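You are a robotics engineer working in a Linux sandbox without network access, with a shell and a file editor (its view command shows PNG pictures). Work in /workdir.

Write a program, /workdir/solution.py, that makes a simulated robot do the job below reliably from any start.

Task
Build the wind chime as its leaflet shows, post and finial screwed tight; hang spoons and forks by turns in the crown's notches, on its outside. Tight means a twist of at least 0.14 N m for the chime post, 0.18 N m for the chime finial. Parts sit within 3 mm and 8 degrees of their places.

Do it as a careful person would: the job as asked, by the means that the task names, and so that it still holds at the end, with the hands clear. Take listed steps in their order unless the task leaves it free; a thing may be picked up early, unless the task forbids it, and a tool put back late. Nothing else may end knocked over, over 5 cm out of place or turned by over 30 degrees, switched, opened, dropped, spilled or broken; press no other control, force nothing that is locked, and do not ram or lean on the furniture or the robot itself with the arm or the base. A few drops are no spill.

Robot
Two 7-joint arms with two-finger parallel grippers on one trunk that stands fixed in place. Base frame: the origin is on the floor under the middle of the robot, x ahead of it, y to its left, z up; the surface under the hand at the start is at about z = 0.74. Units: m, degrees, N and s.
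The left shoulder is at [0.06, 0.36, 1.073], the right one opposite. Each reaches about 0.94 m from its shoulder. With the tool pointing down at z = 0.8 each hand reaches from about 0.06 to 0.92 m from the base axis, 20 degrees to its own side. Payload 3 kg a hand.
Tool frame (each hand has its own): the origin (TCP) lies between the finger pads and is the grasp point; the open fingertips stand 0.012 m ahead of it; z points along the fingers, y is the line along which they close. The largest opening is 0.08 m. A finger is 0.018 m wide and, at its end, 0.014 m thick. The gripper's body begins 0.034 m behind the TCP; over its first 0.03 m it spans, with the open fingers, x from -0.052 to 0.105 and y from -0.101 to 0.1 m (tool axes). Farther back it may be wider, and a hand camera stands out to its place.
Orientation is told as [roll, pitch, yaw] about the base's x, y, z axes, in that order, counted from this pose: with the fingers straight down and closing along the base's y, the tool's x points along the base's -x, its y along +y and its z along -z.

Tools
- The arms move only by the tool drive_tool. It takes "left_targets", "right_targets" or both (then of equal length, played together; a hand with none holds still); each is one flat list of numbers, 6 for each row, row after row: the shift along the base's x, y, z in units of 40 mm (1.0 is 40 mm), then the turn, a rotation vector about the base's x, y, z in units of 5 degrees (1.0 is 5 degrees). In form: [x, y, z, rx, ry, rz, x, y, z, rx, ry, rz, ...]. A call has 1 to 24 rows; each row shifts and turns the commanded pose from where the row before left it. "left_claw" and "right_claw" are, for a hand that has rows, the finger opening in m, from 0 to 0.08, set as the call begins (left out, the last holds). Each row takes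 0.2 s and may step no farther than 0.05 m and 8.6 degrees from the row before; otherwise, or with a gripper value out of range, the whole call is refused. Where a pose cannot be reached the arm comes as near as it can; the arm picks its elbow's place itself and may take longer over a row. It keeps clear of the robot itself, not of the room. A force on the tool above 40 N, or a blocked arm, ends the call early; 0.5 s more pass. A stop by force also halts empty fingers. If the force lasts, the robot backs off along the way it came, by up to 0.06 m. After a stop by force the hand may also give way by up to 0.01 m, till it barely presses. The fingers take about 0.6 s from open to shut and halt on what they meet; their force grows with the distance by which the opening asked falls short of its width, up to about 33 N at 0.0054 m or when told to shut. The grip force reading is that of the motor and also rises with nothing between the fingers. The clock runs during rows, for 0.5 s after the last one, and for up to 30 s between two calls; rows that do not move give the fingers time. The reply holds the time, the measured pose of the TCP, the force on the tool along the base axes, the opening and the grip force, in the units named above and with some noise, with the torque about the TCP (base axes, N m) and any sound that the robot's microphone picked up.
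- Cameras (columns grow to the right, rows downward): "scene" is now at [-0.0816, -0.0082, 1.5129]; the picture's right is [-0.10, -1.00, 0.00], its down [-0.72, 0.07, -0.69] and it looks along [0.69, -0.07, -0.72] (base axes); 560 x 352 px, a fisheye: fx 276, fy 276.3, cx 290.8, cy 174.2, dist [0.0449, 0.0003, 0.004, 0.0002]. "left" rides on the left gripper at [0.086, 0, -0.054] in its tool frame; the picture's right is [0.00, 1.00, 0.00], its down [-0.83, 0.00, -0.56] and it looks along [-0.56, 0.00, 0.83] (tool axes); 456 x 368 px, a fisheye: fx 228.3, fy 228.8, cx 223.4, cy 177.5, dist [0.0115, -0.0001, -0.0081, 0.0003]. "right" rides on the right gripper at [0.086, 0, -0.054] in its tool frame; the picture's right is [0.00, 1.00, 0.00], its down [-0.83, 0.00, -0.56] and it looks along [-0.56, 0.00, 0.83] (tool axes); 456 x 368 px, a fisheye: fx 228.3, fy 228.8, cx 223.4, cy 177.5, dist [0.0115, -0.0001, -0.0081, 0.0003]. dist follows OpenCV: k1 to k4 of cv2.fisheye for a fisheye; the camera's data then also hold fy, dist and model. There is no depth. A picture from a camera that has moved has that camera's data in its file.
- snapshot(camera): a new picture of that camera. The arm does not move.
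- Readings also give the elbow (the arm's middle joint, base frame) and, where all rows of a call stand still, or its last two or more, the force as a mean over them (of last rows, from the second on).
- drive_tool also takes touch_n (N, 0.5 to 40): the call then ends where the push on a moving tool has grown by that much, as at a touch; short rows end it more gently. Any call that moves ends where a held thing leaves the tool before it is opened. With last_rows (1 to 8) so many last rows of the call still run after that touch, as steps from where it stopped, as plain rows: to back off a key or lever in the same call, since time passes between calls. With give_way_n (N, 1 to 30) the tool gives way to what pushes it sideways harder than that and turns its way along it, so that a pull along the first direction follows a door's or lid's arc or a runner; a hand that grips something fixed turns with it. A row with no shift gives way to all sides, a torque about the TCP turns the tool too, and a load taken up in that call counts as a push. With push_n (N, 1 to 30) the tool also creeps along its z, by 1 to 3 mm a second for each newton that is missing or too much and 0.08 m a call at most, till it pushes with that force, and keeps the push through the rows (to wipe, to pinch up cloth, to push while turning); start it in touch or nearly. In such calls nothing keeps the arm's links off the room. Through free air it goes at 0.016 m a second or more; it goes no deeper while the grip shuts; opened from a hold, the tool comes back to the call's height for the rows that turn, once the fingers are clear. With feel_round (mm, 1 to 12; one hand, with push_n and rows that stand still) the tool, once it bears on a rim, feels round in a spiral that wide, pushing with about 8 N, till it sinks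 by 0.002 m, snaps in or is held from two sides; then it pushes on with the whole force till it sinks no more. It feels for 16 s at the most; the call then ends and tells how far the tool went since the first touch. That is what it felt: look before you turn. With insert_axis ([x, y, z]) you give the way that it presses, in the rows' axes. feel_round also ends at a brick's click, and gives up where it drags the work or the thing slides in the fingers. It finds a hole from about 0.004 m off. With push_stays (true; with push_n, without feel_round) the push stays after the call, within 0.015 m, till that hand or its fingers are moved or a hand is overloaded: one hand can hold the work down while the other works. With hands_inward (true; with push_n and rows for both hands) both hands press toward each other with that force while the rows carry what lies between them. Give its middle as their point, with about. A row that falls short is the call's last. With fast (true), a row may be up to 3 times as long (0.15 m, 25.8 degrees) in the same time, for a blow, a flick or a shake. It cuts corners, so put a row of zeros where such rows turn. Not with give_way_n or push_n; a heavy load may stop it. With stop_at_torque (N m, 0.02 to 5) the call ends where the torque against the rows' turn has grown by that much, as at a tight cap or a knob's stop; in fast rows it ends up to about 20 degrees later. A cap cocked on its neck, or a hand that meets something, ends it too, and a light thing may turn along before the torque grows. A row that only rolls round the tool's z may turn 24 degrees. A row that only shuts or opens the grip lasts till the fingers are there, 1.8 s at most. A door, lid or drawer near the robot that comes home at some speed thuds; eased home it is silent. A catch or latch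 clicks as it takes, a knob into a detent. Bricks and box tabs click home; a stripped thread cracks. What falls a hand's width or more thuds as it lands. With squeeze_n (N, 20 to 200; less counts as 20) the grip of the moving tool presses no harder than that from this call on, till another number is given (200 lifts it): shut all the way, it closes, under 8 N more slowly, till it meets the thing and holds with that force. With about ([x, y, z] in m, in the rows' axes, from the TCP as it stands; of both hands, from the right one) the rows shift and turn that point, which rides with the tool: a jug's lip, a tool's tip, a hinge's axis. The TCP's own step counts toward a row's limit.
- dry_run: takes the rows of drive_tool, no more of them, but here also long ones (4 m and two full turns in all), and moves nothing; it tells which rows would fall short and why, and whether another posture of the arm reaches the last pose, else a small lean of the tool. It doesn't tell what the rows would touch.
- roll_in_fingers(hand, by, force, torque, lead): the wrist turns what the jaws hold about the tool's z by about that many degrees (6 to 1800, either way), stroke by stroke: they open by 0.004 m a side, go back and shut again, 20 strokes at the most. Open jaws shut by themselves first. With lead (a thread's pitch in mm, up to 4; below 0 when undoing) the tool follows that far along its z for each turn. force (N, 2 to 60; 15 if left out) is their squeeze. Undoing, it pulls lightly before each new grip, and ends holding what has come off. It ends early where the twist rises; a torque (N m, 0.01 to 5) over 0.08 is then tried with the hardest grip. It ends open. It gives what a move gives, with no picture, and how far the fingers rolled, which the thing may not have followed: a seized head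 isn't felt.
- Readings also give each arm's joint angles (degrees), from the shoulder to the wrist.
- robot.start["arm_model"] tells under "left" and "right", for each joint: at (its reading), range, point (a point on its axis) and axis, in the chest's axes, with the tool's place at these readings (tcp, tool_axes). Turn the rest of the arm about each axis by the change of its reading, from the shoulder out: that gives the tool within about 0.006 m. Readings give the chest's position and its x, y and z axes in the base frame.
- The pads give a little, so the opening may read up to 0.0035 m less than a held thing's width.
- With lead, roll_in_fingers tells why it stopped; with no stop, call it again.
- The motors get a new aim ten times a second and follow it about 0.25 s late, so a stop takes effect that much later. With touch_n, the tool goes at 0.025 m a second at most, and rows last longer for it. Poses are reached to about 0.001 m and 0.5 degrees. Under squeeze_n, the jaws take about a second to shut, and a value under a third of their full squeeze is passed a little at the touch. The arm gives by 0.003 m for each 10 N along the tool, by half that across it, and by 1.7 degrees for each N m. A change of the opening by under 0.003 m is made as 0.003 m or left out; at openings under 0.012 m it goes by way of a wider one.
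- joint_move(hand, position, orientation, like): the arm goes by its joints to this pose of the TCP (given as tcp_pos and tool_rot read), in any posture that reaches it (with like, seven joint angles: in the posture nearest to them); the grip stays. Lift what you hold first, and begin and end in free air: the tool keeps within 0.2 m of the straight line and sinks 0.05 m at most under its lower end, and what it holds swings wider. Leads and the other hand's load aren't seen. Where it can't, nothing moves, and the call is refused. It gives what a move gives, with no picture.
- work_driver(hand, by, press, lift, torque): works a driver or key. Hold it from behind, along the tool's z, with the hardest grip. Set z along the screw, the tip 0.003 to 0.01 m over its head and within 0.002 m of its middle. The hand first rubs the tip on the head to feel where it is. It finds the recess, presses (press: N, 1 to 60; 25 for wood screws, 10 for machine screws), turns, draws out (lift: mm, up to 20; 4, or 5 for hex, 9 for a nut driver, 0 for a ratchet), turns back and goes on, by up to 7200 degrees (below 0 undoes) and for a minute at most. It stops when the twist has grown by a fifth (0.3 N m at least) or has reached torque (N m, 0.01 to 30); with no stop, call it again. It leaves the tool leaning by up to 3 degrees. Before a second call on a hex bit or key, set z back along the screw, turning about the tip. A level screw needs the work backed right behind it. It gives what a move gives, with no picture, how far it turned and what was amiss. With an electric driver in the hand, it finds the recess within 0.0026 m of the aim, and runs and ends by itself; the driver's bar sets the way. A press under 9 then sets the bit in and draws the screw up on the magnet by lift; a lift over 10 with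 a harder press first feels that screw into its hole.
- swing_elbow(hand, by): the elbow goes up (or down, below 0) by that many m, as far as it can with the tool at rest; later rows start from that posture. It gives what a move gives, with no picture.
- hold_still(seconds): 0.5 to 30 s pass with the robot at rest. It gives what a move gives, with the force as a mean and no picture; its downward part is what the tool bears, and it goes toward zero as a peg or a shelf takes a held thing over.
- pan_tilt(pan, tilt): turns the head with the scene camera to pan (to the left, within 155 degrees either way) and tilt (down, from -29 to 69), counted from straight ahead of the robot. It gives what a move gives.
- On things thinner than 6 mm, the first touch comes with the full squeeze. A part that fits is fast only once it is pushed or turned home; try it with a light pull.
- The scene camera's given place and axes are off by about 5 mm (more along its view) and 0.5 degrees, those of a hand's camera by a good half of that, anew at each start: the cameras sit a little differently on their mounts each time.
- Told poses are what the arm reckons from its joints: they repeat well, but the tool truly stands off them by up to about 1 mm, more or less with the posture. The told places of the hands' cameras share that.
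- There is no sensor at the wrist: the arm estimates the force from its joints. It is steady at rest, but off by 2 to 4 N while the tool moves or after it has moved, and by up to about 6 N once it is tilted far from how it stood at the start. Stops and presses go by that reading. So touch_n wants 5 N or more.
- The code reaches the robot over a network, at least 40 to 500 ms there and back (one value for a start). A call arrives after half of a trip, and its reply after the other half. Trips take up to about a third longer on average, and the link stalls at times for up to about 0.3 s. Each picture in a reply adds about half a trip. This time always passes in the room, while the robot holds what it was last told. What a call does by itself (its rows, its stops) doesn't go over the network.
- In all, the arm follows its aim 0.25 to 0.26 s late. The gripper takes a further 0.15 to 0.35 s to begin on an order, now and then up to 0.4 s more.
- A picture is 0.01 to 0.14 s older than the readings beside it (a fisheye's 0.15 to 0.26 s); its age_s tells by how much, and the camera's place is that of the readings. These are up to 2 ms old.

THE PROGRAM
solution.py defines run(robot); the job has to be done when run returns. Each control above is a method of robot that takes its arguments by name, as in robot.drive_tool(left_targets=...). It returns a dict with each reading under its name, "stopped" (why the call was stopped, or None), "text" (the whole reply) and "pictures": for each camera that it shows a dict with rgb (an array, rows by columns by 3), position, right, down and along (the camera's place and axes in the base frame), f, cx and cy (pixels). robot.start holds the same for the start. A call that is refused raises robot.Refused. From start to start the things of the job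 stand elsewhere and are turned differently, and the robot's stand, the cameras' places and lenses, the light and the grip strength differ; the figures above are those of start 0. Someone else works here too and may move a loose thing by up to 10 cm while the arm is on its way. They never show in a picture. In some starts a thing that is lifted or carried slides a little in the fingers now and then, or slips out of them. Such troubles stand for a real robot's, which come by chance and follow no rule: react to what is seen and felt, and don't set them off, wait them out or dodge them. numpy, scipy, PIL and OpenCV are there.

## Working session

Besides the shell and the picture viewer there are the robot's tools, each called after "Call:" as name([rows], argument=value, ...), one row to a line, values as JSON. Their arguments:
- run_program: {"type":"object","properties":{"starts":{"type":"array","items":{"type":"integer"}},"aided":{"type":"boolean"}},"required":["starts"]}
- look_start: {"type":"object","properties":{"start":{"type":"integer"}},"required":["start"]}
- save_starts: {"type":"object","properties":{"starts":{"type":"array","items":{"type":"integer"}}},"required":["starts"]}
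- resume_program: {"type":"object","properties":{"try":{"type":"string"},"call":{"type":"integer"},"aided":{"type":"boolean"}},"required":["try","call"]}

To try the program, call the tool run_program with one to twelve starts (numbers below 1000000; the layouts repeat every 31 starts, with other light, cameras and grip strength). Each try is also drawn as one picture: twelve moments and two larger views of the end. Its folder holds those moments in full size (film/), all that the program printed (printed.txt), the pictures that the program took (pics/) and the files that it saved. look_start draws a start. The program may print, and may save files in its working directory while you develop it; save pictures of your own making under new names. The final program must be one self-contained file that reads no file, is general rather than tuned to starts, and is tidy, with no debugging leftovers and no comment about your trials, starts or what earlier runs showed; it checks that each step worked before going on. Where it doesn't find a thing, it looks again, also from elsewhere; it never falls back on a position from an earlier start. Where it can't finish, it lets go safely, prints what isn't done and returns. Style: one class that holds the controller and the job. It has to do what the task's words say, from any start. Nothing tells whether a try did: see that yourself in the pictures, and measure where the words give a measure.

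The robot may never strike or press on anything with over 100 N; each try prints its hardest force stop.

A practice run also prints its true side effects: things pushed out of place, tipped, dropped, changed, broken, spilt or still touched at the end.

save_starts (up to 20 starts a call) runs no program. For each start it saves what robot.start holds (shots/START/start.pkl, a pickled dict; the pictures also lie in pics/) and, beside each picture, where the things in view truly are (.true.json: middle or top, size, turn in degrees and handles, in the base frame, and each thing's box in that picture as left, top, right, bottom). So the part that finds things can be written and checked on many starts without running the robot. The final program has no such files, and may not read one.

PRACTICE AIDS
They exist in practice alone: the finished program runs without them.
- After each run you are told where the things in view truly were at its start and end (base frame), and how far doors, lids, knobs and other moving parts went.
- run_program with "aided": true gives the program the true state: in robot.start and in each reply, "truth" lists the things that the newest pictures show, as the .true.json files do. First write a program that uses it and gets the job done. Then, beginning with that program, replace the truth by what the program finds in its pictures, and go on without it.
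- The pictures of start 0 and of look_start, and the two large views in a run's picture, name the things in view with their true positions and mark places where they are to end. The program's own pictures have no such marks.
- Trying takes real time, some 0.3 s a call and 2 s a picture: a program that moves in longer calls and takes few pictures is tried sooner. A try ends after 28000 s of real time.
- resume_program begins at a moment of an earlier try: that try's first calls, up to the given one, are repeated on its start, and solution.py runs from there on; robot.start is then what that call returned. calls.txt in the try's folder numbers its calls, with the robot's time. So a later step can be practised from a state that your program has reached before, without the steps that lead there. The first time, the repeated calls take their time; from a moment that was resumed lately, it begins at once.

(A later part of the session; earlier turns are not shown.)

```bash
cd /workdir && cat src/e_robot.py
```

```text
# ---------------------------------------------------------------- the controller

SIDE = {"left": 1, "right": -1}
SURVEY = {"left": [(0.50, 0.33, 1.02, 0, 0), (0.50, 0.10, 1.0, 0, 0), (0.62, 0.2, 1.04, 0, -25)],
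          "right": [(0.48, -0.4, 1.0, 0, 0), (0.64, -0.36, 1.04, 0, -25), (0.48, -0.2, 1.0, 0, 0)]}
WORK_AREA = (0.48, -0.6), (0.97, 0.55)
HOMES = {"board": ((0.55, -0.1), (0.95, 0.5)), "rack": ((0.55, -0.6), (0.95, -0.1))}
# What each hand has to find, what it first takes its bearings from, and its turned views as (yaw, y).
LOOKOUT = {"left": (["board", "crown", "foot", "tube", "disc", "bead 1", "bead 2", "post", "dome", "finial"],
                    ["board", "crown", "foot", "tube"], [(-60, 0.34), (60, 0.05)]),
           "right": (["rack"], ["foot", "rack"], [(60, -0.37), (-60, -0.12)])}


class WindChime:
    def __init__(self, robot):
        self.robot = robot
        self.reading = robot.start
        self.shoulder, self.mount, self.cloth, self.views = {}, {}, {}, {}
        for hand in SIDE:
            picture, (tcp, tool) = robot.start["pictures"][hand], self.pose(hand)
            axes = np.array([picture[key] for key in ("right", "down", "along")]) @ tool
            self.mount[hand] = [(picture["position"] - tcp) @ tool, Rotation.from_matrix(axes).as_matrix()]
            self.shoulder[hand] = np.add(robot.start["chest position"], robot.start["arm_model"][hand]["point"][1])
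        self.things = {}  # by name, in the base frame
        self.held = {}  # by hand, in the tool frame
        self.built = []  # the names of what sits on the foot
        self.racked = set(SLOTS)  # the names of what hangs in the rack
        self.lost = []  # the hands and names of what has slipped and is yet to be found
        self.vacated = []  # places and radii where the first pictures show things that may be moved
        self.notches = {}  # for each spoon and fork, the yaw at which the right hand hooks it on
        self.doubtful = {"finial"}  # the names of parts that may rest in any way
        self.studied = []  # the hands whose cameras are closely calibrated
        self.wall = min(self.pose("right")[0][1] - 0.11, -0.53)  # how far to the right the room is known to be free

    # ------------------------------------------------------------ moving

    def pose(self, hand):
        tool = Rotation.from_euler("xyz", self.reading[hand + "_tool_rot"], degrees=True).as_matrix()
        return np.array(self.reading[hand + "_tcp_pos"]), tool @ FINGERS_DOWN

    def outward(self, hand, place):
        return bearing(place - self.shoulder[hand])

    def attitude(self, hand):
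        """The hand's yaw, counted on as far as its wrist is wound, and its lean."""
        tcp, tool = self.pose(hand)
        forearm, bend, wrist = self.reading[hand + "_joint angles"][4:]
        wound = self.outward(hand, tcp) + SIDE[hand] * (wrist + forearm * np.cos(np.radians(bend)))
        yaw = wound + wrap(bearing(tool[:, 1]) - 90 - wound)
        return np.array([yaw, np.degrees(np.arctan2(tool[:, 2] @ heading(yaw), -tool[2, 2]))])

    def width(self, hand):
        return self.reading[hand + "_width"]

    def drive(self, hand, rows, width=None, **options):
        """Plays rows of shifts (m) and turns (degrees); tells whether they ran to their end without a touch."""
        goal = self.pose(hand)[0] + np.sum(rows, axis=0)[:3]
        rows = np.array(rows) / [0.04, 0.04, 0.04, 5, 5, 5]
        if width is not None and hand not in self.held:
            options[hand + "_claw"] = width
        for first in range(0, len(rows), 24):
            options[hand + "_targets"] = rows[first:first + 24].ravel().tolist()
            self.reading = self.robot.drive_tool(**options)
            if hand in self.held and not self.holds(hand, self.held[hand]["kind"]):
                self.lost.append((hand, self.let_go(hand)))
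                raise RuntimeError(f"the {self.lost[-1][1]} slipped out of the fingers")
            if "asked" in (self.reading["stopped"] or ""):
                return False
            if self.reading["stopped"]:
                raise RuntimeError(f"the {hand} hand met something")
        if np.linalg.norm(self.pose(hand)[0] - goal) > 0.012:
            raise RuntimeError(f"the {hand} arm fell short")
        return True

    def shift(self, hand, by, pace=0.01, **options):
        count = int(np.linalg.norm(by) / pace) + 1
        return self.drive(hand, [[*np.divide(by, count), 0, 0, 0]] * count + [[0] * 6], **options)

    def move(self, hand, place, attitude=None, point=np.zeros(3), pace=0.04, spin=7.0, **options):
        """Takes a point of the tool straight to a place while the hand turns to a yaw and lean."""
        (tcp, tool), first = self.pose(hand), self.attitude(hand)
        last = first if attitude is None else np.array(attitude, float)
        slant, start = rotation_vector(tool @ stance(*first).T), tcp + tool @ point
        degrees = np.linalg.norm(last - first) + np.linalg.norm(slant)
        if hand in self.held:
            pace, spin = min(pace, 0.012), min(spin, 4)
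        count = int(max(np.linalg.norm(place - start) / pace, degrees / spin)) + 1
        rows = []
        for share in np.linspace(0, 1, count + 1)[1:]:
            next_tool = turn(slant, 1 - share) @ stance(*(first + share * (last - first)))
            next_tcp = start + share * (place - start) - next_tool @ point
            rows.append([*(next_tcp - tcp), *rotation_vector(next_tool @ tool.T)])
            tcp, tool = next_tcp, next_tool
        return self.drive(hand, rows + [[0] * 6], **options)

    def settle(self, hand, place, attitude=None, point=np.zeros(3), **options):
        """Like move, and then takes out what the arm fell short."""
        if not self.move(hand, place, attitude, point, **options):
            return False
        for _ in range(3):
            tcp, tool = self.pose(hand)
            miss = place - tcp - tool @ point
            if np.hypot(np.linalg.norm(miss[:2]), miss[2] / 2) < 0.4 * MM:
                break
            self.shift(hand, 0.7 * miss)
        return np.linalg.norm(miss) < 3 * MM

    def fingers(self, hand, width):
        self.drive(hand, [[0] * 6] * 5, width)

    def twist(self, hand):
        """Waits a moment; gives the torque on the tool about the vertical."""
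        self.reading = self.robot.hold_still(seconds=1.0)
        return self.reading[hand + "_ft_torque"][2]

    # ------------------------------------------------------------ keeping clear

    def reaches(self, hand, place, tool, stretch=0.0):
        return np.linalg.norm(forearm(self.shoulder[hand], place, tool)[0] - self.shoulder[hand]) < 0.703 + stretch

    def bends_back(self, hand, place, tool):
        """Tells whether the wrist is straight or bent back; turning there would wind the forearm to its stop."""
        along = forearm(self.shoulder[hand], place, tool)[1]
        side = heading(self.outward(hand, place) + 90)
        return abs(tool[:, 2] @ side) < 0.26 and np.cross(along, tool[:, 2]) @ side < 0.2

    def floor(self, points, margin=0.001):
        """The height of the board or the table under points."""
        on_board = inside(self.things["board"], points) > -margin if "board" in self.things else 0
        return TABLE + 0.008 * on_board

    def obstacles(self, ignore=()):
        clouds = [surface(thing) - 0.003 * UP * (name == "board")
                  for name, thing in self.things.items() if name not in ignore]
        return np.vstack(clouds + [np.zeros((1, 3))])

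    def boxes(self, hand, width):
        boxes = hand_boxes(width)
        if hand in self.held:
            points = surface(self.held[hand])
            boxes = np.vstack([boxes, [np.stack([points.min(0), points.max(0)], 1)]])
        return boxes

    def off_wall(self, hand, boxes, tcp, tool):
        balls = forearm_balls(self.shoulder[hand], tcp, tool)
        return min(corners(boxes, tcp, tool)[:, 1].min(), balls[:, 1].min() - 0.05) - self.wall

    def room(self, hand, boxes, tcp, tool, points):
        """How far the hand and the forearm stay from the wall and the points."""
        ends, balls = corners(boxes, tcp, tool), forearm_balls(self.shoulder[hand], tcp, tool)
        if (ends[:, 2] < self.floor(ends, 0.004) + 0.0005).any():
            return 0.0
        return min(gap(boxes, tcp, tool, points), self.off_wall(hand, boxes, tcp, tool) + 0.011,
                   spatial.distance.cdist(balls, points[points[:, 2] > 0.8]).min(initial=1) - 0.062)

    def best_grip(self, hand, places, boxes, options, ignore=()):
        """Of the (yaw, lean) options, the one with most room at the places and above them.

        Gives it with a small shift of the grasp point that keeps the fingers off the floor and off edges.
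        """
        points, best = self.obstacles(ignore), (-1, None)
        for (yaw, lean), back in itertools.product(options, (0, 0.003, -0.003)):
            tool, wound = stance(yaw, lean), yaw - self.outward(hand, places[0])
            ends = corners(boxes, places[0] - back * heading(yaw), tool)
            rise = max((self.floor(ends, 0.004) + 0.0015 - ends[:, 2]).max(), 0)
            offset = rise * UP - back * heading(yaw)
            cost = 1e-5 * abs(wound) + 1e-4 * abs(lean) + abs(back) + rise
            if rise > places[0][2] - ends[::len(boxes), 2].min() - 0.0025 or not -115 < -SIDE[hand] * wound < 205 or 0.014 - cost < best[0]:
                continue
            if all(self.reaches(hand, place + h * UP, tool) for place in places for h in (0, 0.08)):
                room = min(self.room(hand, boxes, place + offset + h * UP, tool, points)
                           for place in places for h in (0, 0.02, 0.05, 0.09, 0.14))
                if room > 0.003 and min(room, 0.014) - cost > best[0]:
                    best = min(room, 0.014) - cost, ((yaw, lean), offset)
        return best[1]

    def all_round(self, hand, place, leans):
        return [(self.outward(hand, place) + SIDE[hand] * a, lean) for a in range(-190, 101, 10) for lean in leans]

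    def ceiling(self, hand, way):
        """How high the hand gets over a waypoint (place and attitude); 0 if it is out of reach."""
        return next((z for z in np.arange(1.35, 0.75, -0.01)
                     if self.reaches(hand, at_height(way, z), stance(*way[3:]))), 0)

    def route(self, hand, place, attitude, width):
        """Waypoints that lead from above the hand to above a pose, over or round all things."""
        tcp = self.pose(hand)[0]
        first, last = np.r_[tcp, self.attitude(hand)], np.r_[place, attitude]
        boxes, points = self.boxes(hand, max(self.width(hand), width or 0)), self.obstacles()
        detours = [[first + share * (last - first) + np.r_[far * heading(bearing(place - tcp) + aside), 0, 0]]
                   for far in (0.08, 0.18) for aside in range(0, 360, 45) for share in (0.5, 0.9, 0.1)]
        detours.sort(key=lambda via: apart(via[0], first) + apart(via[0], last))
        for margin, via in itertools.product((0.015, 0.004), [[]] + detours):
            ways = np.array([first, *via, last])
            lowest, highest = ways[:, 2].copy(), np.array([self.ceiling(hand, way) for way in ways])
            if not highest[1:-1].all():
                continue
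            for level in np.arange(lowest.max(), max(highest.max(), lowest.max()) + 0.01, 0.015):
                ways[:, 2] = np.maximum(np.minimum(level, highest), lowest)
                path = ((way[:3], stance(*way[3:])) for a, b in zip(ways, ways[1:])
                        for way in np.linspace(a, b, int(np.abs((b - a) / (0.02, 0.02, 0.02, 8, 8)).max()) + 2))
                if all(self.reaches(hand, *pose, 0.012) and not self.bends_back(hand, *pose)
                       and self.room(hand, boxes, *pose, points) > margin for pose in path):
                    return list(ways)
        raise RuntimeError(f"the {hand} hand finds no free way")

    def travel(self, hand, place, attitude, width=None):
        """Goes to a pose over and round all things."""
        for way in self.route(hand, place, attitude, width) + [np.r_[place, attitude]]:
            if np.any(np.abs(way - np.r_[self.pose(hand)[0], self.attitude(hand)]) > [0.002, 0.002, 0.002, 1, 1]):
                self.move(hand, way[:3], way[3:], width=width)

    def hover(self, hand, place, attitude, width=None):
        """Goes as near to a pose as it is free and within reach."""
        boxes, points, tool = self.boxes(hand, width or self.width(hand)), self.obstacles(), stance(*attitude)
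        place = np.array(place, float)
        for _ in range(100):
            if self.off_wall(hand, boxes, place, tool) < 0.005:
                place[1] += 0.005
            elif not self.reaches(hand, place, tool):
                place -= 0.01 * heading(self.outward(hand, place))
            elif self.room(hand, boxes, place, tool, points) < 0.015:
                place += 0.01 * UP
            else:
                break
        self.travel(hand, place, attitude, width)

    def askew(self, hand):
        """How far the upper arm or the forearm is twisted; that grows as the hand goes round."""
        angles = np.abs(self.reading[hand + "_joint angles"])
        return max(angles[2], angles[4] - 30)

    def park(self, hand):
        """Takes an empty hand out of the way; it goes the last bit by its joints, to get the elbow over the arm."""
        side = SIDE[hand]
        places = [[0.42, max(0.45 * side, self.wall + 0.13), 1.05]]
        if hand in self.held or np.linalg.norm(self.pose(hand)[0] - places[0]) < 0.02:
            return
        try:
            self.travel(hand, np.array([0.5, 0.34 * side, 1.07]), (0, 0))
        except RuntimeError:
            if self.pose(hand)[0][2] < 1.06:
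                raise
        if self.askew(hand) > 50:
            places.insert(0, [0.5, 0.3 * side, 1.15])
            self.move(hand, np.array(places[0]))
        for place in places:
            wound = -side * self.outward(hand, place)
            self.reading = self.robot.joint_move(hand=hand, position=place, orientation=[0, 0, 0],
                                                 like=[wound, -30, 0, 150, 0, 60, wound])

    # ------------------------------------------------------------ seeing

    def look(self, hand):
        picture = self.robot.snapshot(camera=hand)["pictures"][hand]
        return make_view(picture, *self.pose(hand), self.width(hand), self.mount[hand], self.cloth.get(hand))

    def overview(self, hand):
        self.park(hand)
        views = []
        for x, y, z, yaw, lean in SURVEY[hand]:
            self.hover(hand, (x, y, z), (yaw, lean))
            views.append(self.look(hand))
        self.cloth.setdefault(hand, np.median([view["cloth"] for view in views], axis=0))
        return views

    def note(self, name, thing):
        """Keeps a thing's place, and with it that of whatever stands on it."""
        if name == "foot":
            for other in self.built:
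                self.things[other]["place"] = self.things[other]["place"] + thing["place"] - self.things[name]["place"]
        if name == "rack":
            for other in self.racked:
                self.things[other] = in_rack(thing, other)
        self.things[name] = thing

    def guesses(self, views, kind, low, high, fallen):
        """How and where between two corners a thing may rest, and how well the colours speak for that."""
        shape = SHAPES[kind]
        if shape["colour"] == "wood":
            for place, yaw, score in oblong_candidates(views, shape, low, high, 5):
                yield new_thing(kind, place, yaw), score
            return
        for place, score in round_candidates(views, shape, low, high, 5):
            for guess in upright_guesses(kind, at_height(place, self.floor(place))):
                yield guess, score
        if fallen and "half" in shape:
            for place, yaw, score in oblong_candidates(views, shape, np.maximum(low, (0, -0.3)), high, 3):
                for toward in (yaw, yaw + 180):
                    yield tipped(new_thing(kind, place), toward, 92 if kind == "post" else 90, self.floor(place)), score

    def identify(self, views, name, low, high, fallen=False, least=0.55):
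        """Looks for a thing between two corners, where no other is known; tells whether it is there."""
        kind, best = name.split()[0], (least, None)
        others = [thing for other, thing in self.things.items() if other != name and "rings" in thing["shape"]
                  and (not fallen or other == "foot" or thing["shape"]["colour"] == SHAPES[kind]["colour"])]
        for guess, score in self.guesses(views, kind, low, high, fallen):
            if any(apart(surface(guess).mean(0), thing["place"]) < radius_of(thing) + 0.008 for thing in others):
                continue
            if kind == "finial":
                thing = finial_pose(views, guess, guess["place"][2], True)
            else:
                thing = relocate(views, guess, 5, 1.5, *looseness(guess), count=7 if "wires" in guess["shape"] else 19)
            if kind in ("post", "tube"):
                axis = np.linspace(point_of(thing, 0.01), point_of(thing, 2 * thing["shape"]["half"][0] - 0.01), 20)
                total, seen = colour_plan(views, thing["shape"]["colour"], axis[None])
                score = total.sum() / (seen.sum() + 5) - 0.3 * (not stands(thing))
            merit = thing["support"] + 0.5 * score
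            print("   cand", name, guess["place"].round(3), round(float(score), 2), round(thing["support"], 2), thing["axes"][:, 2].round(2))  # DEV
            if merit > best[0]:
                best = merit, thing
        if best[1]:
            self.note(name, best[1])
        return best[1] is not None

    def search(self, hand, name):
        """Finds a thing anew: first round where it was, then all over the table."""
        if name in self.racked:
            name = "rack"
        if name in SLOTS:
            raise RuntimeError(f"the {name} is lost")
        if name.split()[0] in ("finial", *TILTS):
            self.doubtful.add(name)
        if name in self.things:
            middle, views = self.things[name]["place"], []
            yaw = self.outward(hand, middle)
            for aside in (-0.06, 0.06):
                self.hover(hand, at_height(middle, 1.0) - 0.06 * heading(yaw) + aside * heading(yaw + 90), (yaw, 0))
                views.append(self.look(hand))
            least = 0.6 if name in ("finial", "post", "rack", "board") else 0.8
            if self.identify(views, name, middle[:2] - 0.14, middle[:2] + 0.14, True, least):
                return
        for eye in sorted(SIDE, key=lambda other: other != hand):
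            if eye != hand:
                self.park(hand)
            found = self.identify(self.overview(eye), name, *WORK_AREA, True)
            if eye != hand:
                self.park(eye)
            if found:
                return
        raise RuntimeError(f"the {name} is not to be found")

    def study(self, name):
        """Sees from three sides, close by, how a part rests, if that is in doubt."""
        for _ in range(3):
            if name not in self.doubtful:
                return
            thing, views = self.things[name], []
            middle = point_of(thing, KNURL) if name == "finial" else middle_of(thing)
            for wound in (-130, -40, 50):
                yaw = self.outward("left", middle) + wound
                rise = 0.045 if thing["kind"] in ("finial", "bead") else 0.07
                self.hover("left", middle + rise * UP + 0.02 * heading(yaw), (yaw, 0), 0.08)
                views.append(self.look("left"))
            floors = np.unique(self.floor(middle + np.array([0.006 * heading(a) for a in range(0, 360, 45)])))
            thing = max((resting_pose(views, thing, floor) for floor in floors), key=lambda other: other["support"])
            print("  study", name, thing["place"], round(bearing(thing["axes"][:, 2])), round(np.degrees(np.arccos(thing["axes"][2, 2]))), round(thing["support"], 2))  # DEV
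            if thing["support"] > (0.5 if name == "finial" else 0.4):
                self.things[name] = thing
                self.doubtful.remove(name)
            else:
                self.search("left", name)

    def follow(self, views, thing):
        """Fits a loose thing anew as the hand comes nearer; its support tells whether it is still there."""
        if "views" in thing:
            there = overlap([colour_window(views[-1], "brass", point_of(thing, KNURL))], thing) ** 2
            return dict(finial_pose(thing["views"] + views, thing, thing["floor"], False), support=there)
        if len(views) == 1:
            return relocate(views, thing, 3, 0.7, *looseness(thing))
        return refit(views, thing, 3, 0.7, *looseness(thing))

    def grounded(self, thing):
        """A thing as it was seen, but no lower than the table or the board lets it be."""
        points = surface(thing)
        return dict(thing, place=thing["place"] + max(np.min(self.floor(points)) - points[:, 2].min(), 0) * UP)

    def calibrate(self, hand, views, names):
        """Finds how the hand's camera truly sits, from things seen with the hand turned variously."""
        names, mount = [name for name in names if name in self.things], list(self.mount[hand])
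        things = [dict(self.things[name]) for name in names]
        for name, thing in zip(names, things):
            thing["place"] = at_height(thing["place"], TABLE if name == "rack" else self.floor(thing["place"]))
            thing["slack"] = slack_of(6, 0.3, 0, looseness(thing)[1])
        fit(views, things, (6, 5, 4, 3, 3, 2, 2, 1.5), mount)
        print("mount", hand, (mount[0] * 1000).round(2), [round(t["support"], 2) for t in things], things[0]["place"])  # DEV
        if max((thing["support"] for thing in things), default=0) < 0.5:
            return False
        self.mount[hand] = mount
        for name, thing in zip(names, things):
            self.note(name, thing)
        return True

    def find_wall(self, views):
        """Takes the wall to stand where the cloth ends on the right."""
        grid = ground_grid((0.58, -0.9), (0.95, -0.3), 0.005) + TABLE * UP
        cloth, seen = colour_plan(views, "cloth", grid)
        self.wall = min(grid[0, np.cumsum(0.5 - cloth.sum(0) / (seen.sum(0) + 1)).argmax() + 1, 1], -0.53)
        print("wall", self.wall)  # DEV

    def survey(self):
        """Finds all things of the job."""
        for hand in SIDE:
            self.move(hand, at_height(self.pose(hand)[0], 1.08), width=0.08)
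        self.park("right")
        for hand, (names, marks, extra) in LOOKOUT.items():
            views = self.views[hand] = self.overview(hand)
            for name in marks:
                if name not in self.things:
                    self.identify(views, name, *HOMES.get(name, WORK_AREA))
            for yaw, y in extra:
                self.hover(hand, (0.66, y, 1.04), (yaw, 0))
                views.append(self.look(hand))
            self.calibrate(hand, views, marks[hand == "left":])
            for name in names:
                if name not in self.things or name == "board":
                    if not self.identify(views, name, *HOMES.get(name, WORK_AREA)):
                        self.search(hand, name)
            if hand == "right":
                self.find_wall(views)
            self.park(hand)
        self.vacated = [(self.things["foot"]["place"], 0.078), (self.things["finial"]["place"], 0.04)]
```

```bash
cd /workdir && sed -n 1,370p src/f_job.py
```

```text
    # ------------------------------------------------------------ taking hold and letting go

    def in_hand(self, hand):
        """The held thing in the base frame."""
        (tcp, tool), thing = self.pose(hand), self.held[hand]
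        return dict(thing, place=tcp + tool @ thing["place"], axes=tool @ thing["axes"])

    def note_held(self, hand, thing):
        """Keeps how a thing lies in the hand; the fingers have centred it."""
        tcp, tool = self.pose(hand)
        held = dict(thing, place=(thing["place"] - tcp) @ tool, axes=tool.T @ thing["axes"])
        held["axes"] = turn(np.cross(held["axes"][:, 2], (0, 1, 0)), -np.degrees(held["axes"][1, 2])) @ held["axes"]
        held["place"] = (grasp_point(thing) - tcp) @ tool * (1, 0, 1) - grasp_point(held) + held["place"]
        self.held[hand] = held

    def holds(self, hand, kind):
        return abs(self.width(hand) + 0.001 - GRIPS[kind][1] * MM) < 0.0035

    def let_go(self, hand):
        """Counts the held thing among the others again; gives its name."""
        thing = self.in_hand(hand)
        if thing.pop("views", None):
            self.doubtful.add("finial")
        del self.held[hand]
        self.things[thing["name"]] = thing
        return thing["name"]

    def release(self, hand):
        name = self.let_go(hand)
        self.fingers(hand, self.width(hand) + 0.014)
        return name

    def close_in(self, hand, name, plan):
        """Brings the open fingers round a thing, watching it; tells whether they got there."""
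        self.study(name)
        if self.askew(hand) > 35:
            self.park(hand)
        thing, views = self.things[name], []
        grip = plan(thing)
        if grip is None:
            return False
        self.hover(hand, grasp_point(thing) + 0.075 * UP, grip[0], 0.08)
        for rise in (0.03, 0, None):
            views.append(self.look(hand))
            thing = self.follow(views, thing)
            print("  close", name, thing["place"].round(4), thing["axes"][:, 2].round(3), round(thing["support"], 2))  # DEV
            if thing["support"] < 0.35:
                break
            self.note(name, self.grounded(thing))
            place = grasp_point(self.things[name]) + grip[1]
            if rise is None:
                return self.settle(hand, place, pace=0.002)
            options = dict(pace=0.005, touch_n=7) if rise == 0 else {}
            if not self.move(hand, place + rise * UP, grip[0], width=opening_for(thing), **options):
                break
        self.shift(hand, 0.04 * UP)
        return False

    def grasp(self, hand, name, plan):
        """Shuts the fingers on a thing; `plan` gives the grip for the thing as it was last seen."""
        for _ in range(3):
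            if self.close_in(hand, name, plan):
                self.fingers(hand, 0)
                if self.holds(hand, self.things[name]["kind"]):
                    self.note_held(hand, dict(self.things.pop(name), name=name, lean=self.attitude(hand)[1]))
                    return
                self.fingers(hand, opening_for(self.things[name]))
                self.shift(hand, 0.04 * UP)
            self.search(hand, name)
        raise RuntimeError(f"the {name} could not be grasped")

    def check_held(self, hand):
        """Sees how the held thing has slid or pivoted in the fingers."""
        thing, (tcp, tool) = held_pose(self.look(hand), self.in_hand(hand)), self.pose(hand)
        print("  held", ((thing["place"] - self.in_hand(hand)["place"]) * 1000).round(1), rotation_vector(thing["axes"] @ self.in_hand(hand)["axes"].T).round(1), round(thing["support"], 2))  # DEV
        if thing["support"] > 0.35:
            self.held[hand] = dict(thing, place=(thing["place"] - tcp) @ tool, axes=tool.T @ thing["axes"])

    def free_ground(self):
        """A grid on the table, and how far from each place the bare cloth reaches."""
        grid = ground_grid((0.42, -0.4), (0.96, 0.6), GRID) + TABLE * UP
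        cloth, seen = colour_plan(self.views["left"] + self.views["right"], "cloth", grid)
        free = ndimage.binary_fill_holes(ndimage.median_filter(cloth > 0.3 * seen, 3))
        for place, radius in self.vacated:
            free |= np.linalg.norm(grid - place, axis=-1) < radius
        free &= (inside(self.things["board"], grid) < 0) & (inside(self.things["rack"], grid) < 0)
        return grid, ndimage.distance_transform_edt(np.pad(free, 1))[1:-1, 1:-1] * GRID

    def put_down(self, chime):
        """Sets the part in the left hand on a free patch away from the chime, fit to be taken up again."""
        held, lean = self.held["left"], self.upright(0)[1]
        if abs(lean) > 30:
            lean = wrap(lean + 90, 180)
        grid, cloth = self.free_ground()
        spots = grid[::3, ::3].reshape(-1, 3)
        free = np.min([np.maximum(cloth[::3, ::3].ravel(), inside(self.things["board"], spots)),
                       spatial.cKDTree(self.obstacles(["board"])[:, :2]).query(spots[:, :2])[0],
                       np.linalg.norm(spots - chime, axis=1) / 2 - 0.06,
                       0.8 - np.linalg.norm((spots - self.shoulder["left"])[:, :2], axis=1)], axis=0)
        lowest = (surface(held) @ stance(0, lean).T)[:, 2].min()
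        loose = [name for name in ("post", *STACK) if name not in self.built]
        for spot in spots[np.argsort(-free)[:120:3]]:
            place, options = at_height(spot, self.floor(spot) - lowest + 0.002), []
            for attitude in self.all_round("left", place, [lean])[::2]:
                tool = stance(*attitude)
                laid = dict(held, place=place + tool @ held["place"], axes=tool @ held["axes"])
                options += [attitude] * bool(stands(laid) or self.part_grip(laid, loose))
            grip = self.best_grip("left", [place], self.boxes("left", opening_for(held)), options)
            if grip:
                self.hover("left", place + 0.03 * UP, grip[0])
                self.move("left", place - 0.002 * UP, grip[0], pace=0.003, touch_n=5)
                self.release("left")
                self.shift("left", 0.04 * UP)
                return
        raise RuntimeError(f"there is no room to set down the {held['name']}")

    def part_grip(self, thing, ignore, leans=(0,)):
        """A grip of the left hand in which a standing, tipped or lying part can be held upright."""
        options = self.all_round("left", thing["place"], leans)
        if thing["kind"] == "crown":
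            options = [(yaw + wrap(bearing(thing["axes"][:, 0]) + 22.5 - yaw, 45), lean) for yaw, lean in options]
        if not stands(thing):
            toward, tilt = bearing(thing["axes"][:, 2]), np.degrees(np.arccos(thing["axes"][2, 2]))
            options = [(toward + 180 * k, max(lean - tilt * (-1) ** k, -46))
                       for k in range(-2, 3) for lean in (leans if tilt < 45 else [44]) if -56 < lean - tilt * (-1) ** k < 40]
        return self.best_grip("left", [grasp_point(thing)], hand_boxes(opening_for(thing)), options, ignore)

    def aside_grip(self, thing, ignore):
        """A grip of the left hand in which a part can be set down again, standing or lying level."""
        options = self.all_round("left", thing["place"], (0, 10, 20))
        if not stands(thing):
            droop = -np.degrees(np.arcsin(thing["axes"][2, 2]))
            options = [(bearing(thing["axes"][:, 2]) + 180 * k, lean) for k in range(-2, 3)
                       for lean in range(-36, 25, 6) if -40 < lean + droop * (-1) ** k < 18]
        return self.best_grip("left", [grasp_point(thing)], hand_boxes(opening_for(thing)), options, ignore)

    def make_room(self, name, plan, chime):
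        """Lays aside another part if that is in the way of a grip; tells whether the grip can be had."""
        self.study(name)
        thing = self.things[name]
        if plan(thing, [name]):
            return True
        for other in reversed(STACK):
            if other not in self.built and plan(thing, [name, other]):
                self.lay_aside(other, chime)
                return True
        return False

    def lay_aside(self, name, chime):
        self.grasp("left", name, lambda thing: self.aside_grip(thing, [name]))
        self.shift("left", 0.03 * UP)
        self.put_down(chime)

    # ------------------------------------------------------------ the foot

    def spot_margins(self):
        """Places on the table, and by what margin the foot could be pulled to each and built on there."""
        (grid, free), rack = self.free_ground(), self.things["rack"]
        free = free - 0.07
        way = np.linspace(self.things["foot"]["place"], grid, 12)[2:]
        way = ndimage.map_coordinates(free, np.moveaxis((way - grid[0, 0])[..., :2] / GRID, -1, 0), order=1).min(0)
        left, right = (np.linalg.norm((grid - self.shoulder[hand])[..., :2], axis=-1) for hand in SIDE)
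        beside_rack = np.linalg.norm(grid - rack["place"] - rack["axes"] @ (-0.04, 0.195, 0), axis=-1)
        margins = [2 * free, 6 * way, 0.775 - left, 0.69 - right, (beside_rack - 0.08) / 2, (-inside(rack, grid) - 0.09) / 2]
        return grid.reshape(-1, 3), np.min(margins, axis=0).ravel()

    def slide_foot(self, spot):
        """Pulls the foot by its stud toward a spot, if it can be with a finger behind the stud."""
        def plan(foot):
            start = grasp_point(foot)
            way = (at_height(spot, start[2]) - start) * (1 if across else min(1, 0.05 / apart(spot, start)))
            options = self.all_round(hand, start, (0, 10, 20, 26))
            options = [o for o in options if not across or abs(wrap(o[0] - bearing(way) - 90, 180)) < 16]
            return self.best_grip(hand, np.linspace(start, start + way, 4), hand_boxes(opening_for(foot)), options, ["foot"])

        for across, hand in itertools.product((True, False), ("right", "left")):
            if plan(self.things["foot"]):
                if not self.study_foot(hand):
                    return
                self.grasp(hand, "foot", plan)
                way = at_height(spot - self.in_hand(hand)["place"], 0)
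                self.shift(hand, 0.002 * UP)
                self.shift(hand, way * (1 if across else min(1, 0.05 / np.linalg.norm(way))), pace=0.008)
                self.release(hand)
                self.shift(hand, 0.07 * UP, pace=0.03)
                self.things["foot"] = new_thing("foot", at_height(self.things["foot"]["place"], TABLE))
                if not self.chime_in_place(self.look(hand)):
                    self.search(hand, "foot")
                self.park(hand)
                return
        raise RuntimeError("the foot's stud is out of reach")

    def chime_in_place(self, view):
        """Tells whether the foot is within a centimetre of where it was, and follows it if it has shifted."""
        before = self.things["foot"]
        foot = dict(before, behind=[self.things[name] for name in self.built if name in STACK])
        foot = relocate([view], foot, 3, 0.1, count=37)
        print("  chime", ((foot["place"] - before["place"]) * 1000).round(1), round(foot["support"], 2))  # DEV
        if foot["support"] > 0.35 and apart(foot["place"], before["place"]) > 0.0025:
            self.note("foot", dict(before, place=at_height(foot["place"], before["place"][2])))
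        return foot["support"] > 0.35

    def study_foot(self, hand):
        """Calibrates a hand's camera closely on the foot, unless that is done; looks for a foot that has gone."""
        if hand in self.studied:
            return True
        foot, views = self.things["foot"]["place"], []
        for wound, lean, back in ((-70, 0, 0), (0, 0, 0), (70, 0, 0), (0, 30, 0.05)):
            yaw = self.outward(hand, foot) + wound
            self.hover(hand, foot + 0.085 * UP - back * heading(yaw), (yaw, lean), 0.08)
            views.append(self.look(hand))
        if self.calibrate(hand, views, ["foot"]):
            self.studied.append(hand)
        else:
            self.search(hand, "foot")
            self.park(hand)
        return hand in self.studied

    def clear_way(self, spot):
        """Lays aside what is in the foot's way to a spot, and the finial if it would lie under the chime."""
        way = np.linspace(self.things["foot"]["place"], spot, 12)[:, :2]
        for name in STACK:
            points = surface(self.things[name])[:, None, :2]
            crowded = name == "finial" and apart(self.things[name]["place"], spot) < 0.18
            if crowded or np.linalg.norm(points - way, axis=-1).min() < 0.074:
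                if self.make_room(name, self.aside_grip, spot):
                    self.lay_aside(name, spot)
                self.park("left")

    def place_foot(self):
        """Brings the foot to where both hands can work all round it."""
        for _ in range(10):
            foot = self.things["foot"]["place"]
            spots, merit = self.spot_margins()
            spot = spots[merit.argmax()]
            print("spot", spot, merit.max().round(3), apart(spot, self.shoulder["right"]))  # DEV
            if merit[np.linalg.norm(spots - foot, axis=1).argmin()] < min(merit.max() - 0.012, 0.01):
                self.clear_way(spot)
                self.slide_foot(spot)
                continue
            for hand in ("right", "left"):
                self.study_foot(hand)
                self.park(hand)
            if len(self.studied) == 2 and apart(foot, self.things["foot"]["place"]) < 0.01:
                return self.clear_way(self.things["foot"]["place"])
        raise RuntimeError("the foot does not stay where it can be built on")

    # ------------------------------------------------------------ threading

    def take_part(self, name, height):
        """Lifts a part with the left hand so that it can be held upright at a height over the foot."""
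        foot = self.things["foot"]["place"]
        over = foot + (height + 0.025 + GRIPS[name.split()[0]][0] * MM) * UP
        yaw = self.outward("left", over)
        leans = [lean for lean in (0, 8, 16, 24, 28) if self.reaches("left", over, stance(yaw, lean))]

        def plan(thing, ignore=(name,)):
            return self.part_grip(thing, ignore, leans)

        if "left" not in self.held:
            for _ in range(3):
                if self.make_room(name, plan, foot):
                    break
                self.make_room(name, self.aside_grip, foot)
                self.lay_aside(name, foot)
            self.grasp("left", name, plan)
            part, (tcp, tool) = self.in_hand("left"), self.pose("left")
            if name in ("post", "tube") and stands(part):
                self.things.setdefault("peg of the " + name, new_thing("peg", part["place"]))
            elif name == "post":
                heel = part["place"] - 0.012 * UP
                self.move("left", heel, self.upright(self.attitude("left")[0]), (heel - tcp) @ tool)
            self.shift("left", 0.03 * UP)
        yaw -= 45 * (self.upright(yaw)[1] > 35)
        self.carry_near("left", self.upright(yaw))
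        self.check_held("left")
        return yaw

    def carry_near(self, hand, attitude):
        """Carries the held thing toward the chime as low as it can, so that it would not fall far."""
        tcp, foot = self.pose(hand)[0], self.things["foot"]["place"]
        self.hover(hand, tcp + max(apart(tcp, foot) - 0.19, 0) * heading(bearing(foot - tcp)), attitude)

    def upright(self, yaw):
        """The attitude at which the part in the left hand stands upright."""
        axis = self.held["left"]["axes"][:, 2]
        return yaw, np.degrees(np.arctan2(-axis[0], -axis[2]))

    def sight_tip(self, yaw, height, length):
        """Looks at the stud or the post's tip from two sides, with the next part in the hand."""
        attitude = self.upright(yaw)
        for _ in range(3):
            foot, views = self.things["foot"], []
            shape = dict(profile=lathe((3.9, (height - length) / MM), (3.9, height / MM))) if length else foot["shape"]
            base = stance(*attitude) @ self.held["left"]["place"]
            for aside in (0.055, -0.055):
                self.hover("left", point_of(foot, height + 0.025) - base + aside * heading(yaw + 90), attitude)
                views.append(self.look("left"))
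            tip = refit(views, relocate(views, dict(foot, shape=shape), 2.5, 0.7, count=37), 1, 0.7, reaches=(1.5, 1.5))
            print("  tip", tip["place"].round(4), round(tip["support"], 2))  # DEV
            if tip["support"] > 0.35:
                self.note("foot", dict(foot, place=at_height(tip["place"], foot["place"][2])))
                self.check_held("left")
                return point_of(self.things["foot"], height)
            self.search("left", "foot")
        raise RuntimeError("the chime is not to be seen")

    def peck(self, tip, attitude, level, step):
        """Lowers the held part's bore past an edge at a level under the tip, trying places round about."""
        base, axes = self.held["left"]["place"], turn(UP, attitude[0])
        for way in LATTICE:
            aim = tip + step * axes @ way + (0.0045 - level) * UP
            self.settle("left", aim, None if level or way.any() else attitude, base, pace=0.006)
            self.shift("left", -0.0105 * UP, pace=0.001, touch_n=5)
            reached = self.in_hand("left")["place"]
            print("  peck", level, way[:2].round(1), ((reached - tip) @ axes * 1000).round(1), self.reading["left_wrist_force"], bool(self.reading["stopped"]))  # DEV
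            if tip[2] - reached[2] > level + 0.0023:
                return at_height(reached, tip[2])
            self.shift("left", (aim[2] - reached[2]) * UP)
        self.shift("left", 0.03 * UP)
        raise RuntimeError(f"the {self.held['left']['name']} does not go on")

    def thread(self, name, height, length):
        """Puts a part's bore over the stud or the post's tip; gives the tip and the hand's attitude."""
        yaw = self.take_part(name, height)
        tip = self.sight_tip(yaw, height, length)
        attitude = self.upright(yaw)
        self.move("left", tip + 0.02 * UP, attitude, self.held["left"]["place"])
        return self.peck(tip, attitude, 0, 0.0009), attitude

    def set_on_thread(self, name, height, length):
        """Stands the post or the finial on the first turn of its thread."""
        tip = self.thread(name, height, length)[0]
        self.shift("left", (tip[2] - 0.012 - self.in_hand("left")["place"][2]) * UP, pace=0.001, touch_n=5)
        print("  sunk", (tip - self.in_hand("left")["place"]) * 1000)  # DEV
        if tip[2] - self.in_hand("left")["place"][2] > 0.0108:
            self.shift("left", 0.03 * UP)
            raise RuntimeError(f"the {name} misses its thread")
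        self.release("left")
        self.shift("left", -0.05 * self.pose("left")[1][:, 2])
        self.build_in(name)

    def build_in(self, name):
        """Counts a part as sitting on its seat."""
        yaw = bearing(self.things[name]["axes"][:, 0])
        self.things[name] = new_thing(name.split()[0], point_of(self.things["foot"], SEATS[name] * MM), yaw)
        if name not in self.built:
            self.built.append(name)

    def find_on_post(self, hand, name):
        """Looks for a part at its seat and where it may catch above; tells whether it is on the chime."""
        foot, kind = self.things["foot"], name.split()[0]
        yaw = self.outward(hand, foot["place"])
        self.hover(hand, point_of(foot, POST_TOP + 0.03) - 0.05 * heading(yaw), (yaw, 0), 0.08)
        view = self.look(hand)
        if not self.chime_in_place(view):
            self.search(hand, "foot")
            raise RuntimeError("the chime has been moved")
        foot, seat = self.things["foot"], SEATS[name] * MM
        fits = [refit([view], guess, 1, 3, 0.5 * (kind == "post"), looseness(guess)[1], (5, 4, 3, 2, 2))
                for height in (seat, POST_TOP - LEDGE, POST_TOP)[:1 if kind == "post" else 3]
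                for guess in upright_guesses(kind, point_of(foot, height))]
        part = max(fits, key=lambda thing: thing["support"])
        print("  seat", name, ((part["place"] - point_of(foot, seat)) * 1000).round(1), [round(t["support"], 2) for t in fits])  # DEV
        if name in self.built:
            self.built.remove(name)
        if part["support"] > 0.42:
            self.things[name] = part
            if part["place"][2] < point_of(foot, seat)[2] + (0.012 if kind in ("post", "finial") else 0.006):
```

```bash
cd /workdir && sed -n 371,690p src/f_job.py
```

```text
                self.build_in(name)
        return part["support"] > 0.42

    def stack_part(self, name):
        """Slides a part down the post to its seat."""
        if name in self.built:
            return
        seat = STACK[name] * MM
        tip, attitude = self.thread(name, POST_TOP, min(POST_TOP - seat, 0.06))
        self.peck(tip, attitude, LEDGE, 0.0005)
        drop = self.in_hand("left")["place"][2] - (tip[2] - POST_TOP + seat) - 0.002
        way = min(drop, self.pose("left")[0][2] - tip[2] + 0.028)
        self.shift("left", -way * UP, pace=0.004, touch_n=10)
        if drop - way > 0.06:
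            self.lower_aslant(name, seat + TABLE + 0.025, attitude[0] - 75)
        else:
            self.lost.append(("left", self.release("left")))
            self.shift("left", (tip[2] + 0.03 - self.pose("left")[0][2]) * UP)
        self.find_lost()
        if name not in self.built:
            raise RuntimeError(f"the {name} is not on its seat")

    def lower_aslant(self, name, lowest, yaw):
        """Tips the hand aside of the post, round the part in its fingers, and takes that down."""
        hand, attitude = "left", (yaw, 58)
        part = self.in_hand(hand)
        tcp, tool = self.pose(hand)
        pivot = point_of(part, min(part["shape"]["profile"][:, 1].max() - 0.004, (tcp - part["place"])[2]))
        self.lost.append((hand, self.let_go(hand)))
        self.move(hand, pivot, attitude, (pivot - tcp) @ tool, spin=3, squeeze_n=20)
        (tcp, tool), boxes = self.pose(hand), hand_boxes(0.04)
        points, way = self.obstacles(["post", name]), 0
        while way < part["place"][2] - lowest and self.room(hand, boxes, tcp - way * UP, tool, points) > 0.008:
            way += 0.005
        self.shift(hand, -way * UP, pace=0.005, touch_n=12)
        self.fingers(hand, 0.04)
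        self.shift(hand, 0.03 * UP - 0.07 * heading(yaw), pace=0.02, squeeze_n=200)

    # ------------------------------------------------------------ screwing

    def straddle(self, height):
        """Brings the open fingers down round what stands on the chime's axis at a height."""
        foot = self.things["foot"]
        attitude = self.outward("left", foot["place"]), 0
        self.travel("left", point_of(foot, height + 0.045), attitude, 0.045)
        if not self.settle("left", point_of(foot, height), attitude, pace=0.005, touch_n=7):
            raise RuntimeError("something is in the way over the chime")

    def roll(self, name, degrees, **options):
        """Screws down what is between the fingers; gives the reason if that stopped early."""
        self.reading = self.robot.roll_in_fingers(hand="left", by=degrees, force=15, lead=1.25, **options)
        if "nothing" in (self.reading["stopped"] or ""):
            self.lost.append(("left", name))
            raise RuntimeError(f"the {name} is not between the fingers")
        return self.reading["stopped"] or ""

    def fit_post(self):
        """Stands the post on the stud, screws it down by its shaft and tightens it."""
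        if "post" not in self.built:
            self.set_on_thread("post", STUD_TOP, 0)
        self.straddle(POST_TOP - 0.012)
        self.roll("post", 1150)
        self.shift("left", 0.05 * UP)
        self.tighten_post()

    def tighten_post(self):
        """Turns the post by its thick socket, from the side."""
        hand, lean, point = "left", -72, np.array([0, 0, 0.004])
        if self.askew(hand) > 35:
            self.park(hand)
        socket = point_of(self.things["foot"], 0.053)
        boxes, points = hand_boxes(0.04), self.obstacles(["foot", "post"])

        def room(first):
            return min(self.room(hand, boxes, socket + out * (heading(yaw) + 0.3 * UP), stance(yaw, lean), points)
                       for yaw in (first, first - 20, first - 40) for out in (0, 0.03, 0.07))

        first = max(self.outward(hand, socket) - np.arange(105, 170, 8), key=lambda yaw: min(room(yaw), 0.015))
        last = first - 40
        self.hover(hand, socket + 0.11 * heading(first) + 0.3 * UP, (first, 0), 0.04)
        self.move(hand, socket + 0.09 * heading(first) + 0.15 * UP, (first, lean))
        self.move(hand, socket + 0.06 * heading(first) + 0.02 * UP, (first, lean))
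        if not self.chime_in_place(self.look(hand)):
            self.lost.append((hand, "post"))
            raise RuntimeError("the chime is not where it was")
        twists = []
        while len(twists) < 2 or (len(twists) < 4 and max(twists) < 0.16):
            if not self.settle(hand, socket, (first, lean), point, pace=0.005, touch_n=9):
                raise RuntimeError("something is in the way of the post's socket")
            self.fingers(hand, 0)
            if abs(self.width(hand) - 0.0245) > 0.003:
                raise RuntimeError("the fingers miss the post's socket")
            self.move(hand, socket, (last, lean), point, spin=2)
            loaded = self.twist(hand)
            self.fingers(hand, 0.04)
            twists.append(loaded - self.twist(hand))
            print("twist", twists[-1])  # DEV
        self.move(hand, socket + 0.07 * heading(last) + 0.03 * UP, (last, lean))
        view = self.look(hand)
        self.move(hand, socket + 0.1 * heading(last) + 0.2 * UP, (last, lean))
        self.move(hand, socket + 0.11 * heading(first) + 0.3 * UP, (first, 0))
        if not self.chime_in_place(view):
            self.lost.append((hand, "post"))
            raise RuntimeError("the chime is not where it was")
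        if self.post_gap(view) > 0.0015:
            raise RuntimeError("the post does not go down its thread")

    def post_gap(self, view):
        """Sees how far the post stands above its seat."""
        seat = point_of(relocate([view], self.things["foot"], 2, 0.1), SEATS["post"] * MM)
        fits = [refit([view], new_thing("post", seat + gap * MM * UP), 0.7, 1, reaches=(2, 1.5, 1.5)) for gap in (0, 2, 4)]
        print("  post", [(round((t["place"][2] - seat[2]) * 1000, 1), round(t["support"], 2)) for t in fits])  # DEV
        return max(fits, key=lambda post: post["support"])["place"][2] - seat[2]

    def fit_finial(self):
        """Sets the finial on the post and screws it tight."""
        seat = SEATS["finial"] * MM
        if "finial" not in self.built:
            self.set_on_thread("finial", POST_TOP, 0.012)
        self.straddle(seat + 0.018)
        for _ in range(3):
            if self.roll("finial", 1080):
                break
        self.shift("left", 0.05 * UP)
        if self.finial_gap() > 0.0035:
            raise RuntimeError("the finial does not go down its thread")
        self.straddle(seat + 0.012)
        if not any("rose" in self.roll("finial", 180, torque=0.2) for _ in range(3)):
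            raise RuntimeError("the finial does not get tight")
        self.shift("left", 0.05 * UP)
        self.park("left")

    def finial_gap(self):
        """Sees how far the finial stands above its seat."""
        seat = point_of(self.things["foot"], STACK["finial"] * MM)
        window = colour_window(self.look("left"), "brass", seat + 0.016 * UP)
        fits = [(overlap([window], new_thing("finial", seat + gap * UP)), gap) for gap in np.arange(-3, 13) * MM]
        print("  gap", max(fits))  # DEV
        return max(fits)[1]

    # ------------------------------------------------------------ hanging the cutlery

    def count_notches(self):
        """Sees how the crown is turned, and gives the spoons every other notch and the forks those between."""
        if not self.find_on_post("right", "crown") or "crown" not in self.built:
            raise RuntimeError("the crown is not to be seen")
        first = self.outward("right", self.things["foot"]["place"]) - 112.5
        first += wrap(bearing(self.things["crown"]["axes"][:, 0]) - first, 45)
        self.notches = {name: first + 45 * k for name, k in zip(SLOTS, (1, 3, 5, 7, 0, 2, 4, 6))}

    def hung_at(self, name):
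        """A spoon or fork as it hangs in its notch."""
        crown, yaw = self.things["crown"], self.notches[name]
        drift = wrap(bearing(crown["axes"][:, 0]) - yaw, 45)
        self.notches = {other: notch + drift for other, notch in self.notches.items()}
        return new_thing(name.split()[0], crown["place"] - 0.0745 * heading(yaw + drift) + 0.0357 * UP, yaw + drift)

    def unhook(self, name):
        """Takes a spoon or fork off its rail, or off the crown."""
        def plan(thing):
            options = [(bearing(thing["axes"][:, 0]) + wound, lean) for wound in (0, 360) for lean in (0, 4, 8, 12, 18, 24)]
            return self.best_grip("right", [grasp_point(thing)], hand_boxes(opening_for(thing)), options, [name])

        self.grasp("right", name, plan)
        self.racked.discard(name)
        self.shift("right", 0.016 * UP, pace=0.004)
        self.shift("right", -0.018 * heading(self.attitude("right")[0]), pace=0.005)
        self.shift("right", 0.04 * UP, pace=0.02)

    def face_hook(self, goal, out, rise, aside=0.0):
        """The pose of the right hand that holds its spoon or fork out from and above a goal."""
        held, yaw = self.held["right"], self.outward("right", goal["place"]) + 45
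        attitude = yaw + wrap(bearing(goal["axes"][:, 0]) - yaw), held["lean"]
        return goal["place"] - stance(*attitude) @ held["place"] + goal["axes"] @ (-out, aside, rise), attitude

    def sight_notch(self, name):
        """Looks twice at the crown on the way to a notch; gives the spoon or fork as it is to hang there."""
        hand, views = "right", []
        inward = np.sign(wrap(self.notches[name] - self.outward(hand, self.things["foot"]["place"])))
        for go, offsets in ((self.hover, (0.028, 0.025, 0.03 * inward)), (self.move, (0.021, 0.021))):
            go(hand, *self.face_hook(self.hung_at(name), *offsets))
            views.append(self.look(hand))
            crown = dict(self.things["crown"], behind=[self.things["bead 2"], self.things["dome"]])
            crown = relocate(views, crown, 2.5, 1, 0.3, 4)
            print("  crown", crown["place"], round(bearing(crown["axes"][:, 0]), 1), round(crown["support"], 2))  # DEV
            if crown["support"] < 0.34:
                self.lost.append((hand, "crown"))
                raise RuntimeError("the crown is not where it was")
            self.things["crown"] = crown
        return self.hung_at(name)

    def hook_on(self, goal):
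        """Lowers the held spoon or fork till its hook is down over an edge, and lets go."""
        hand = "right"
        self.check_held(hand)
        attitude, hook = self.face_hook(goal, 0, 0)[1], point_of(self.held[hand], -0.03)
        for way in LATTICE[:7]:
            self.settle(hand, point_of(goal, -0.03) + 0.019 * UP + 0.002 * goal["axes"] @ way, attitude, hook, pace=0.005)
            self.shift(hand, -0.0195 * UP, pace=0.002, touch_n=5)
            print("  hook", (self.in_hand(hand)["place"] - goal["place"]) @ goal["axes"] * 1000)  # DEV
            short = self.in_hand(hand)["place"][2] - goal["place"][2]
            if short < 0.0023:
                self.release(hand)
                self.shift(hand, 0.03 * UP - 0.01 * heading(attitude[0]))
                return
            self.shift(hand, (0.019 - short) * UP)
        raise RuntimeError(f"the {self.held[hand]['name']} does not hook on")

    def seen_hanging(self, name, goal):
        """Tells whether the right hand sees a spoon or fork hang about as in a goal, and notes its place."""
        view = self.look("right")
        piece = max((relocate([view], dict(goal, place=goal["place"] + rise * UP), 2.5, 1.5, 3, 3, 7) for rise in (0, 0.005)),
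                    key=lambda thing: thing["support"])
        print("  hung", (piece["place"] - goal["place"]) @ goal["axes"] * 1000, piece["axes"][:, 2], round(piece["support"], 2))  # DEV
        if piece["support"] > 0.42:
            self.things[name] = piece
        return piece["support"] > 0.42

    def hang(self, name):
        """Hooks a spoon or fork into its notch."""
        if "right" not in self.held:
            self.unhook(name)
        goal = self.sight_notch(name)
        self.hook_on(goal)
        if not self.seen_hanging(name, goal):
            self.lost.append(("right", name))
            raise RuntimeError(f"the {name} does not hang on the crown")
        if self.things[name]["place"][2] > goal["place"][2] + 0.003:
            raise RuntimeError(f"the {name} is not down in its notch")
        self.built.append(name)

    def find_hanging(self, name):
        """Tells whether a spoon or fork that has left the fingers hangs on the crown or on its rail."""
        for goal in (self.hung_at(name), in_rack(self.things["rack"], name)):
            yaw = self.outward("right", goal["place"]) + 45
            yaw += wrap(bearing(goal["axes"][:, 0]) - yaw)
            self.hover("right", goal["place"] + 0.035 * UP - 0.015 * heading(yaw), (yaw, 0), 0.05)
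            if self.seen_hanging(name, goal):
                return True
        return False

    # ------------------------------------------------------------ the whole job

    def find_lost(self):
        """Looks for what has left the fingers or was not in its place."""
        while self.lost:
            hand, name = self.lost[-1]
            near = name in self.built or apart(self.things[name]["place"], self.things["foot"]["place"]) < 0.02
            if not (self.find_hanging(name) if name in SLOTS else name in SEATS and near and self.find_on_post(hand, name)):
                self.search(hand, name)
            self.lost.pop()

    def back_off(self, hand):
        """Takes a hand a little away from whatever it is near."""
        if hand in self.held and self.held[hand]["kind"] == "foot":
            self.lost.append((hand, self.release(hand)))
        if hand in self.held:
            self.shift(hand, 0.03 * UP, pace=0.005, touch_n=10)
        elif self.room(hand, hand_boxes(0.08), *self.pose(hand), self.obstacles()) < 0.02:
            self.fingers(hand, min(max(self.width(hand), 0.04), 0.08))
            self.shift(hand, -0.05 * self.pose(hand)[1][:, 2], pace=0.005, touch_n=10, squeeze_n=200)

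    def recover(self):
        """After a mishap: takes the hands clear, sets down a part that is still held, and looks for what is lost."""
        for hand in SIDE:
            with contextlib.suppress(RuntimeError):
                self.back_off(hand)
        if "left" in self.held and self.held["left"]["kind"] not in ("post", "tube"):
            self.put_down(self.things["foot"]["place"])
        for hand in SIDE:
            self.park(hand)
        self.find_lost()

    def leave_off(self):
        """Puts down or hangs back what the hands still hold, and takes them clear."""
        self.lost.clear()
        self.recover()
        if "left" in self.held:
            self.put_down(self.things["foot"]["place"])
        if "right" in self.held:
            goal = in_rack(self.things["rack"], self.held["right"]["name"])
            self.hover("right", *self.face_hook(goal, 0.018, 0.021))
            self.hook_on(goal)
        for hand in SIDE:
            self.park(hand)

    def attempt(self, step, *arguments):
        """Tries a step up to four times; tells whether it worked."""
        for again in range(4):
            try:
                if again:
                    self.recover()
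                step(*arguments)
                return True
            except (RuntimeError, ValueError, LookupError, self.robot.Refused) as trouble:
                print("Trouble:", trouble)
                if not isinstance(trouble, RuntimeError): print(__import__("traceback").format_exc())  # DEV
        return False

    def run(self):
        steps = [("find the parts", self.survey), ("place the foot", self.place_foot),
                 ("screw on the post", self.fit_post),
                 *((f"put on the {name}", self.stack_part, name) for name in list(STACK)[:-1]),
                 ("screw on the finial", self.fit_finial),
                 ("find the notches", self.count_notches), *((f"hang {name}", self.hang, name) for name in SLOTS),
                 ("take the hand clear", self.park, "right")]
        while steps and self.attempt(*steps[0][1:]):
            steps.pop(0)
        if steps:
            self.attempt(self.leave_off)
            print("Not done:", ", ".join(step[0] for step in steps))


def run(robot):
    WindChime(robot).run()
```

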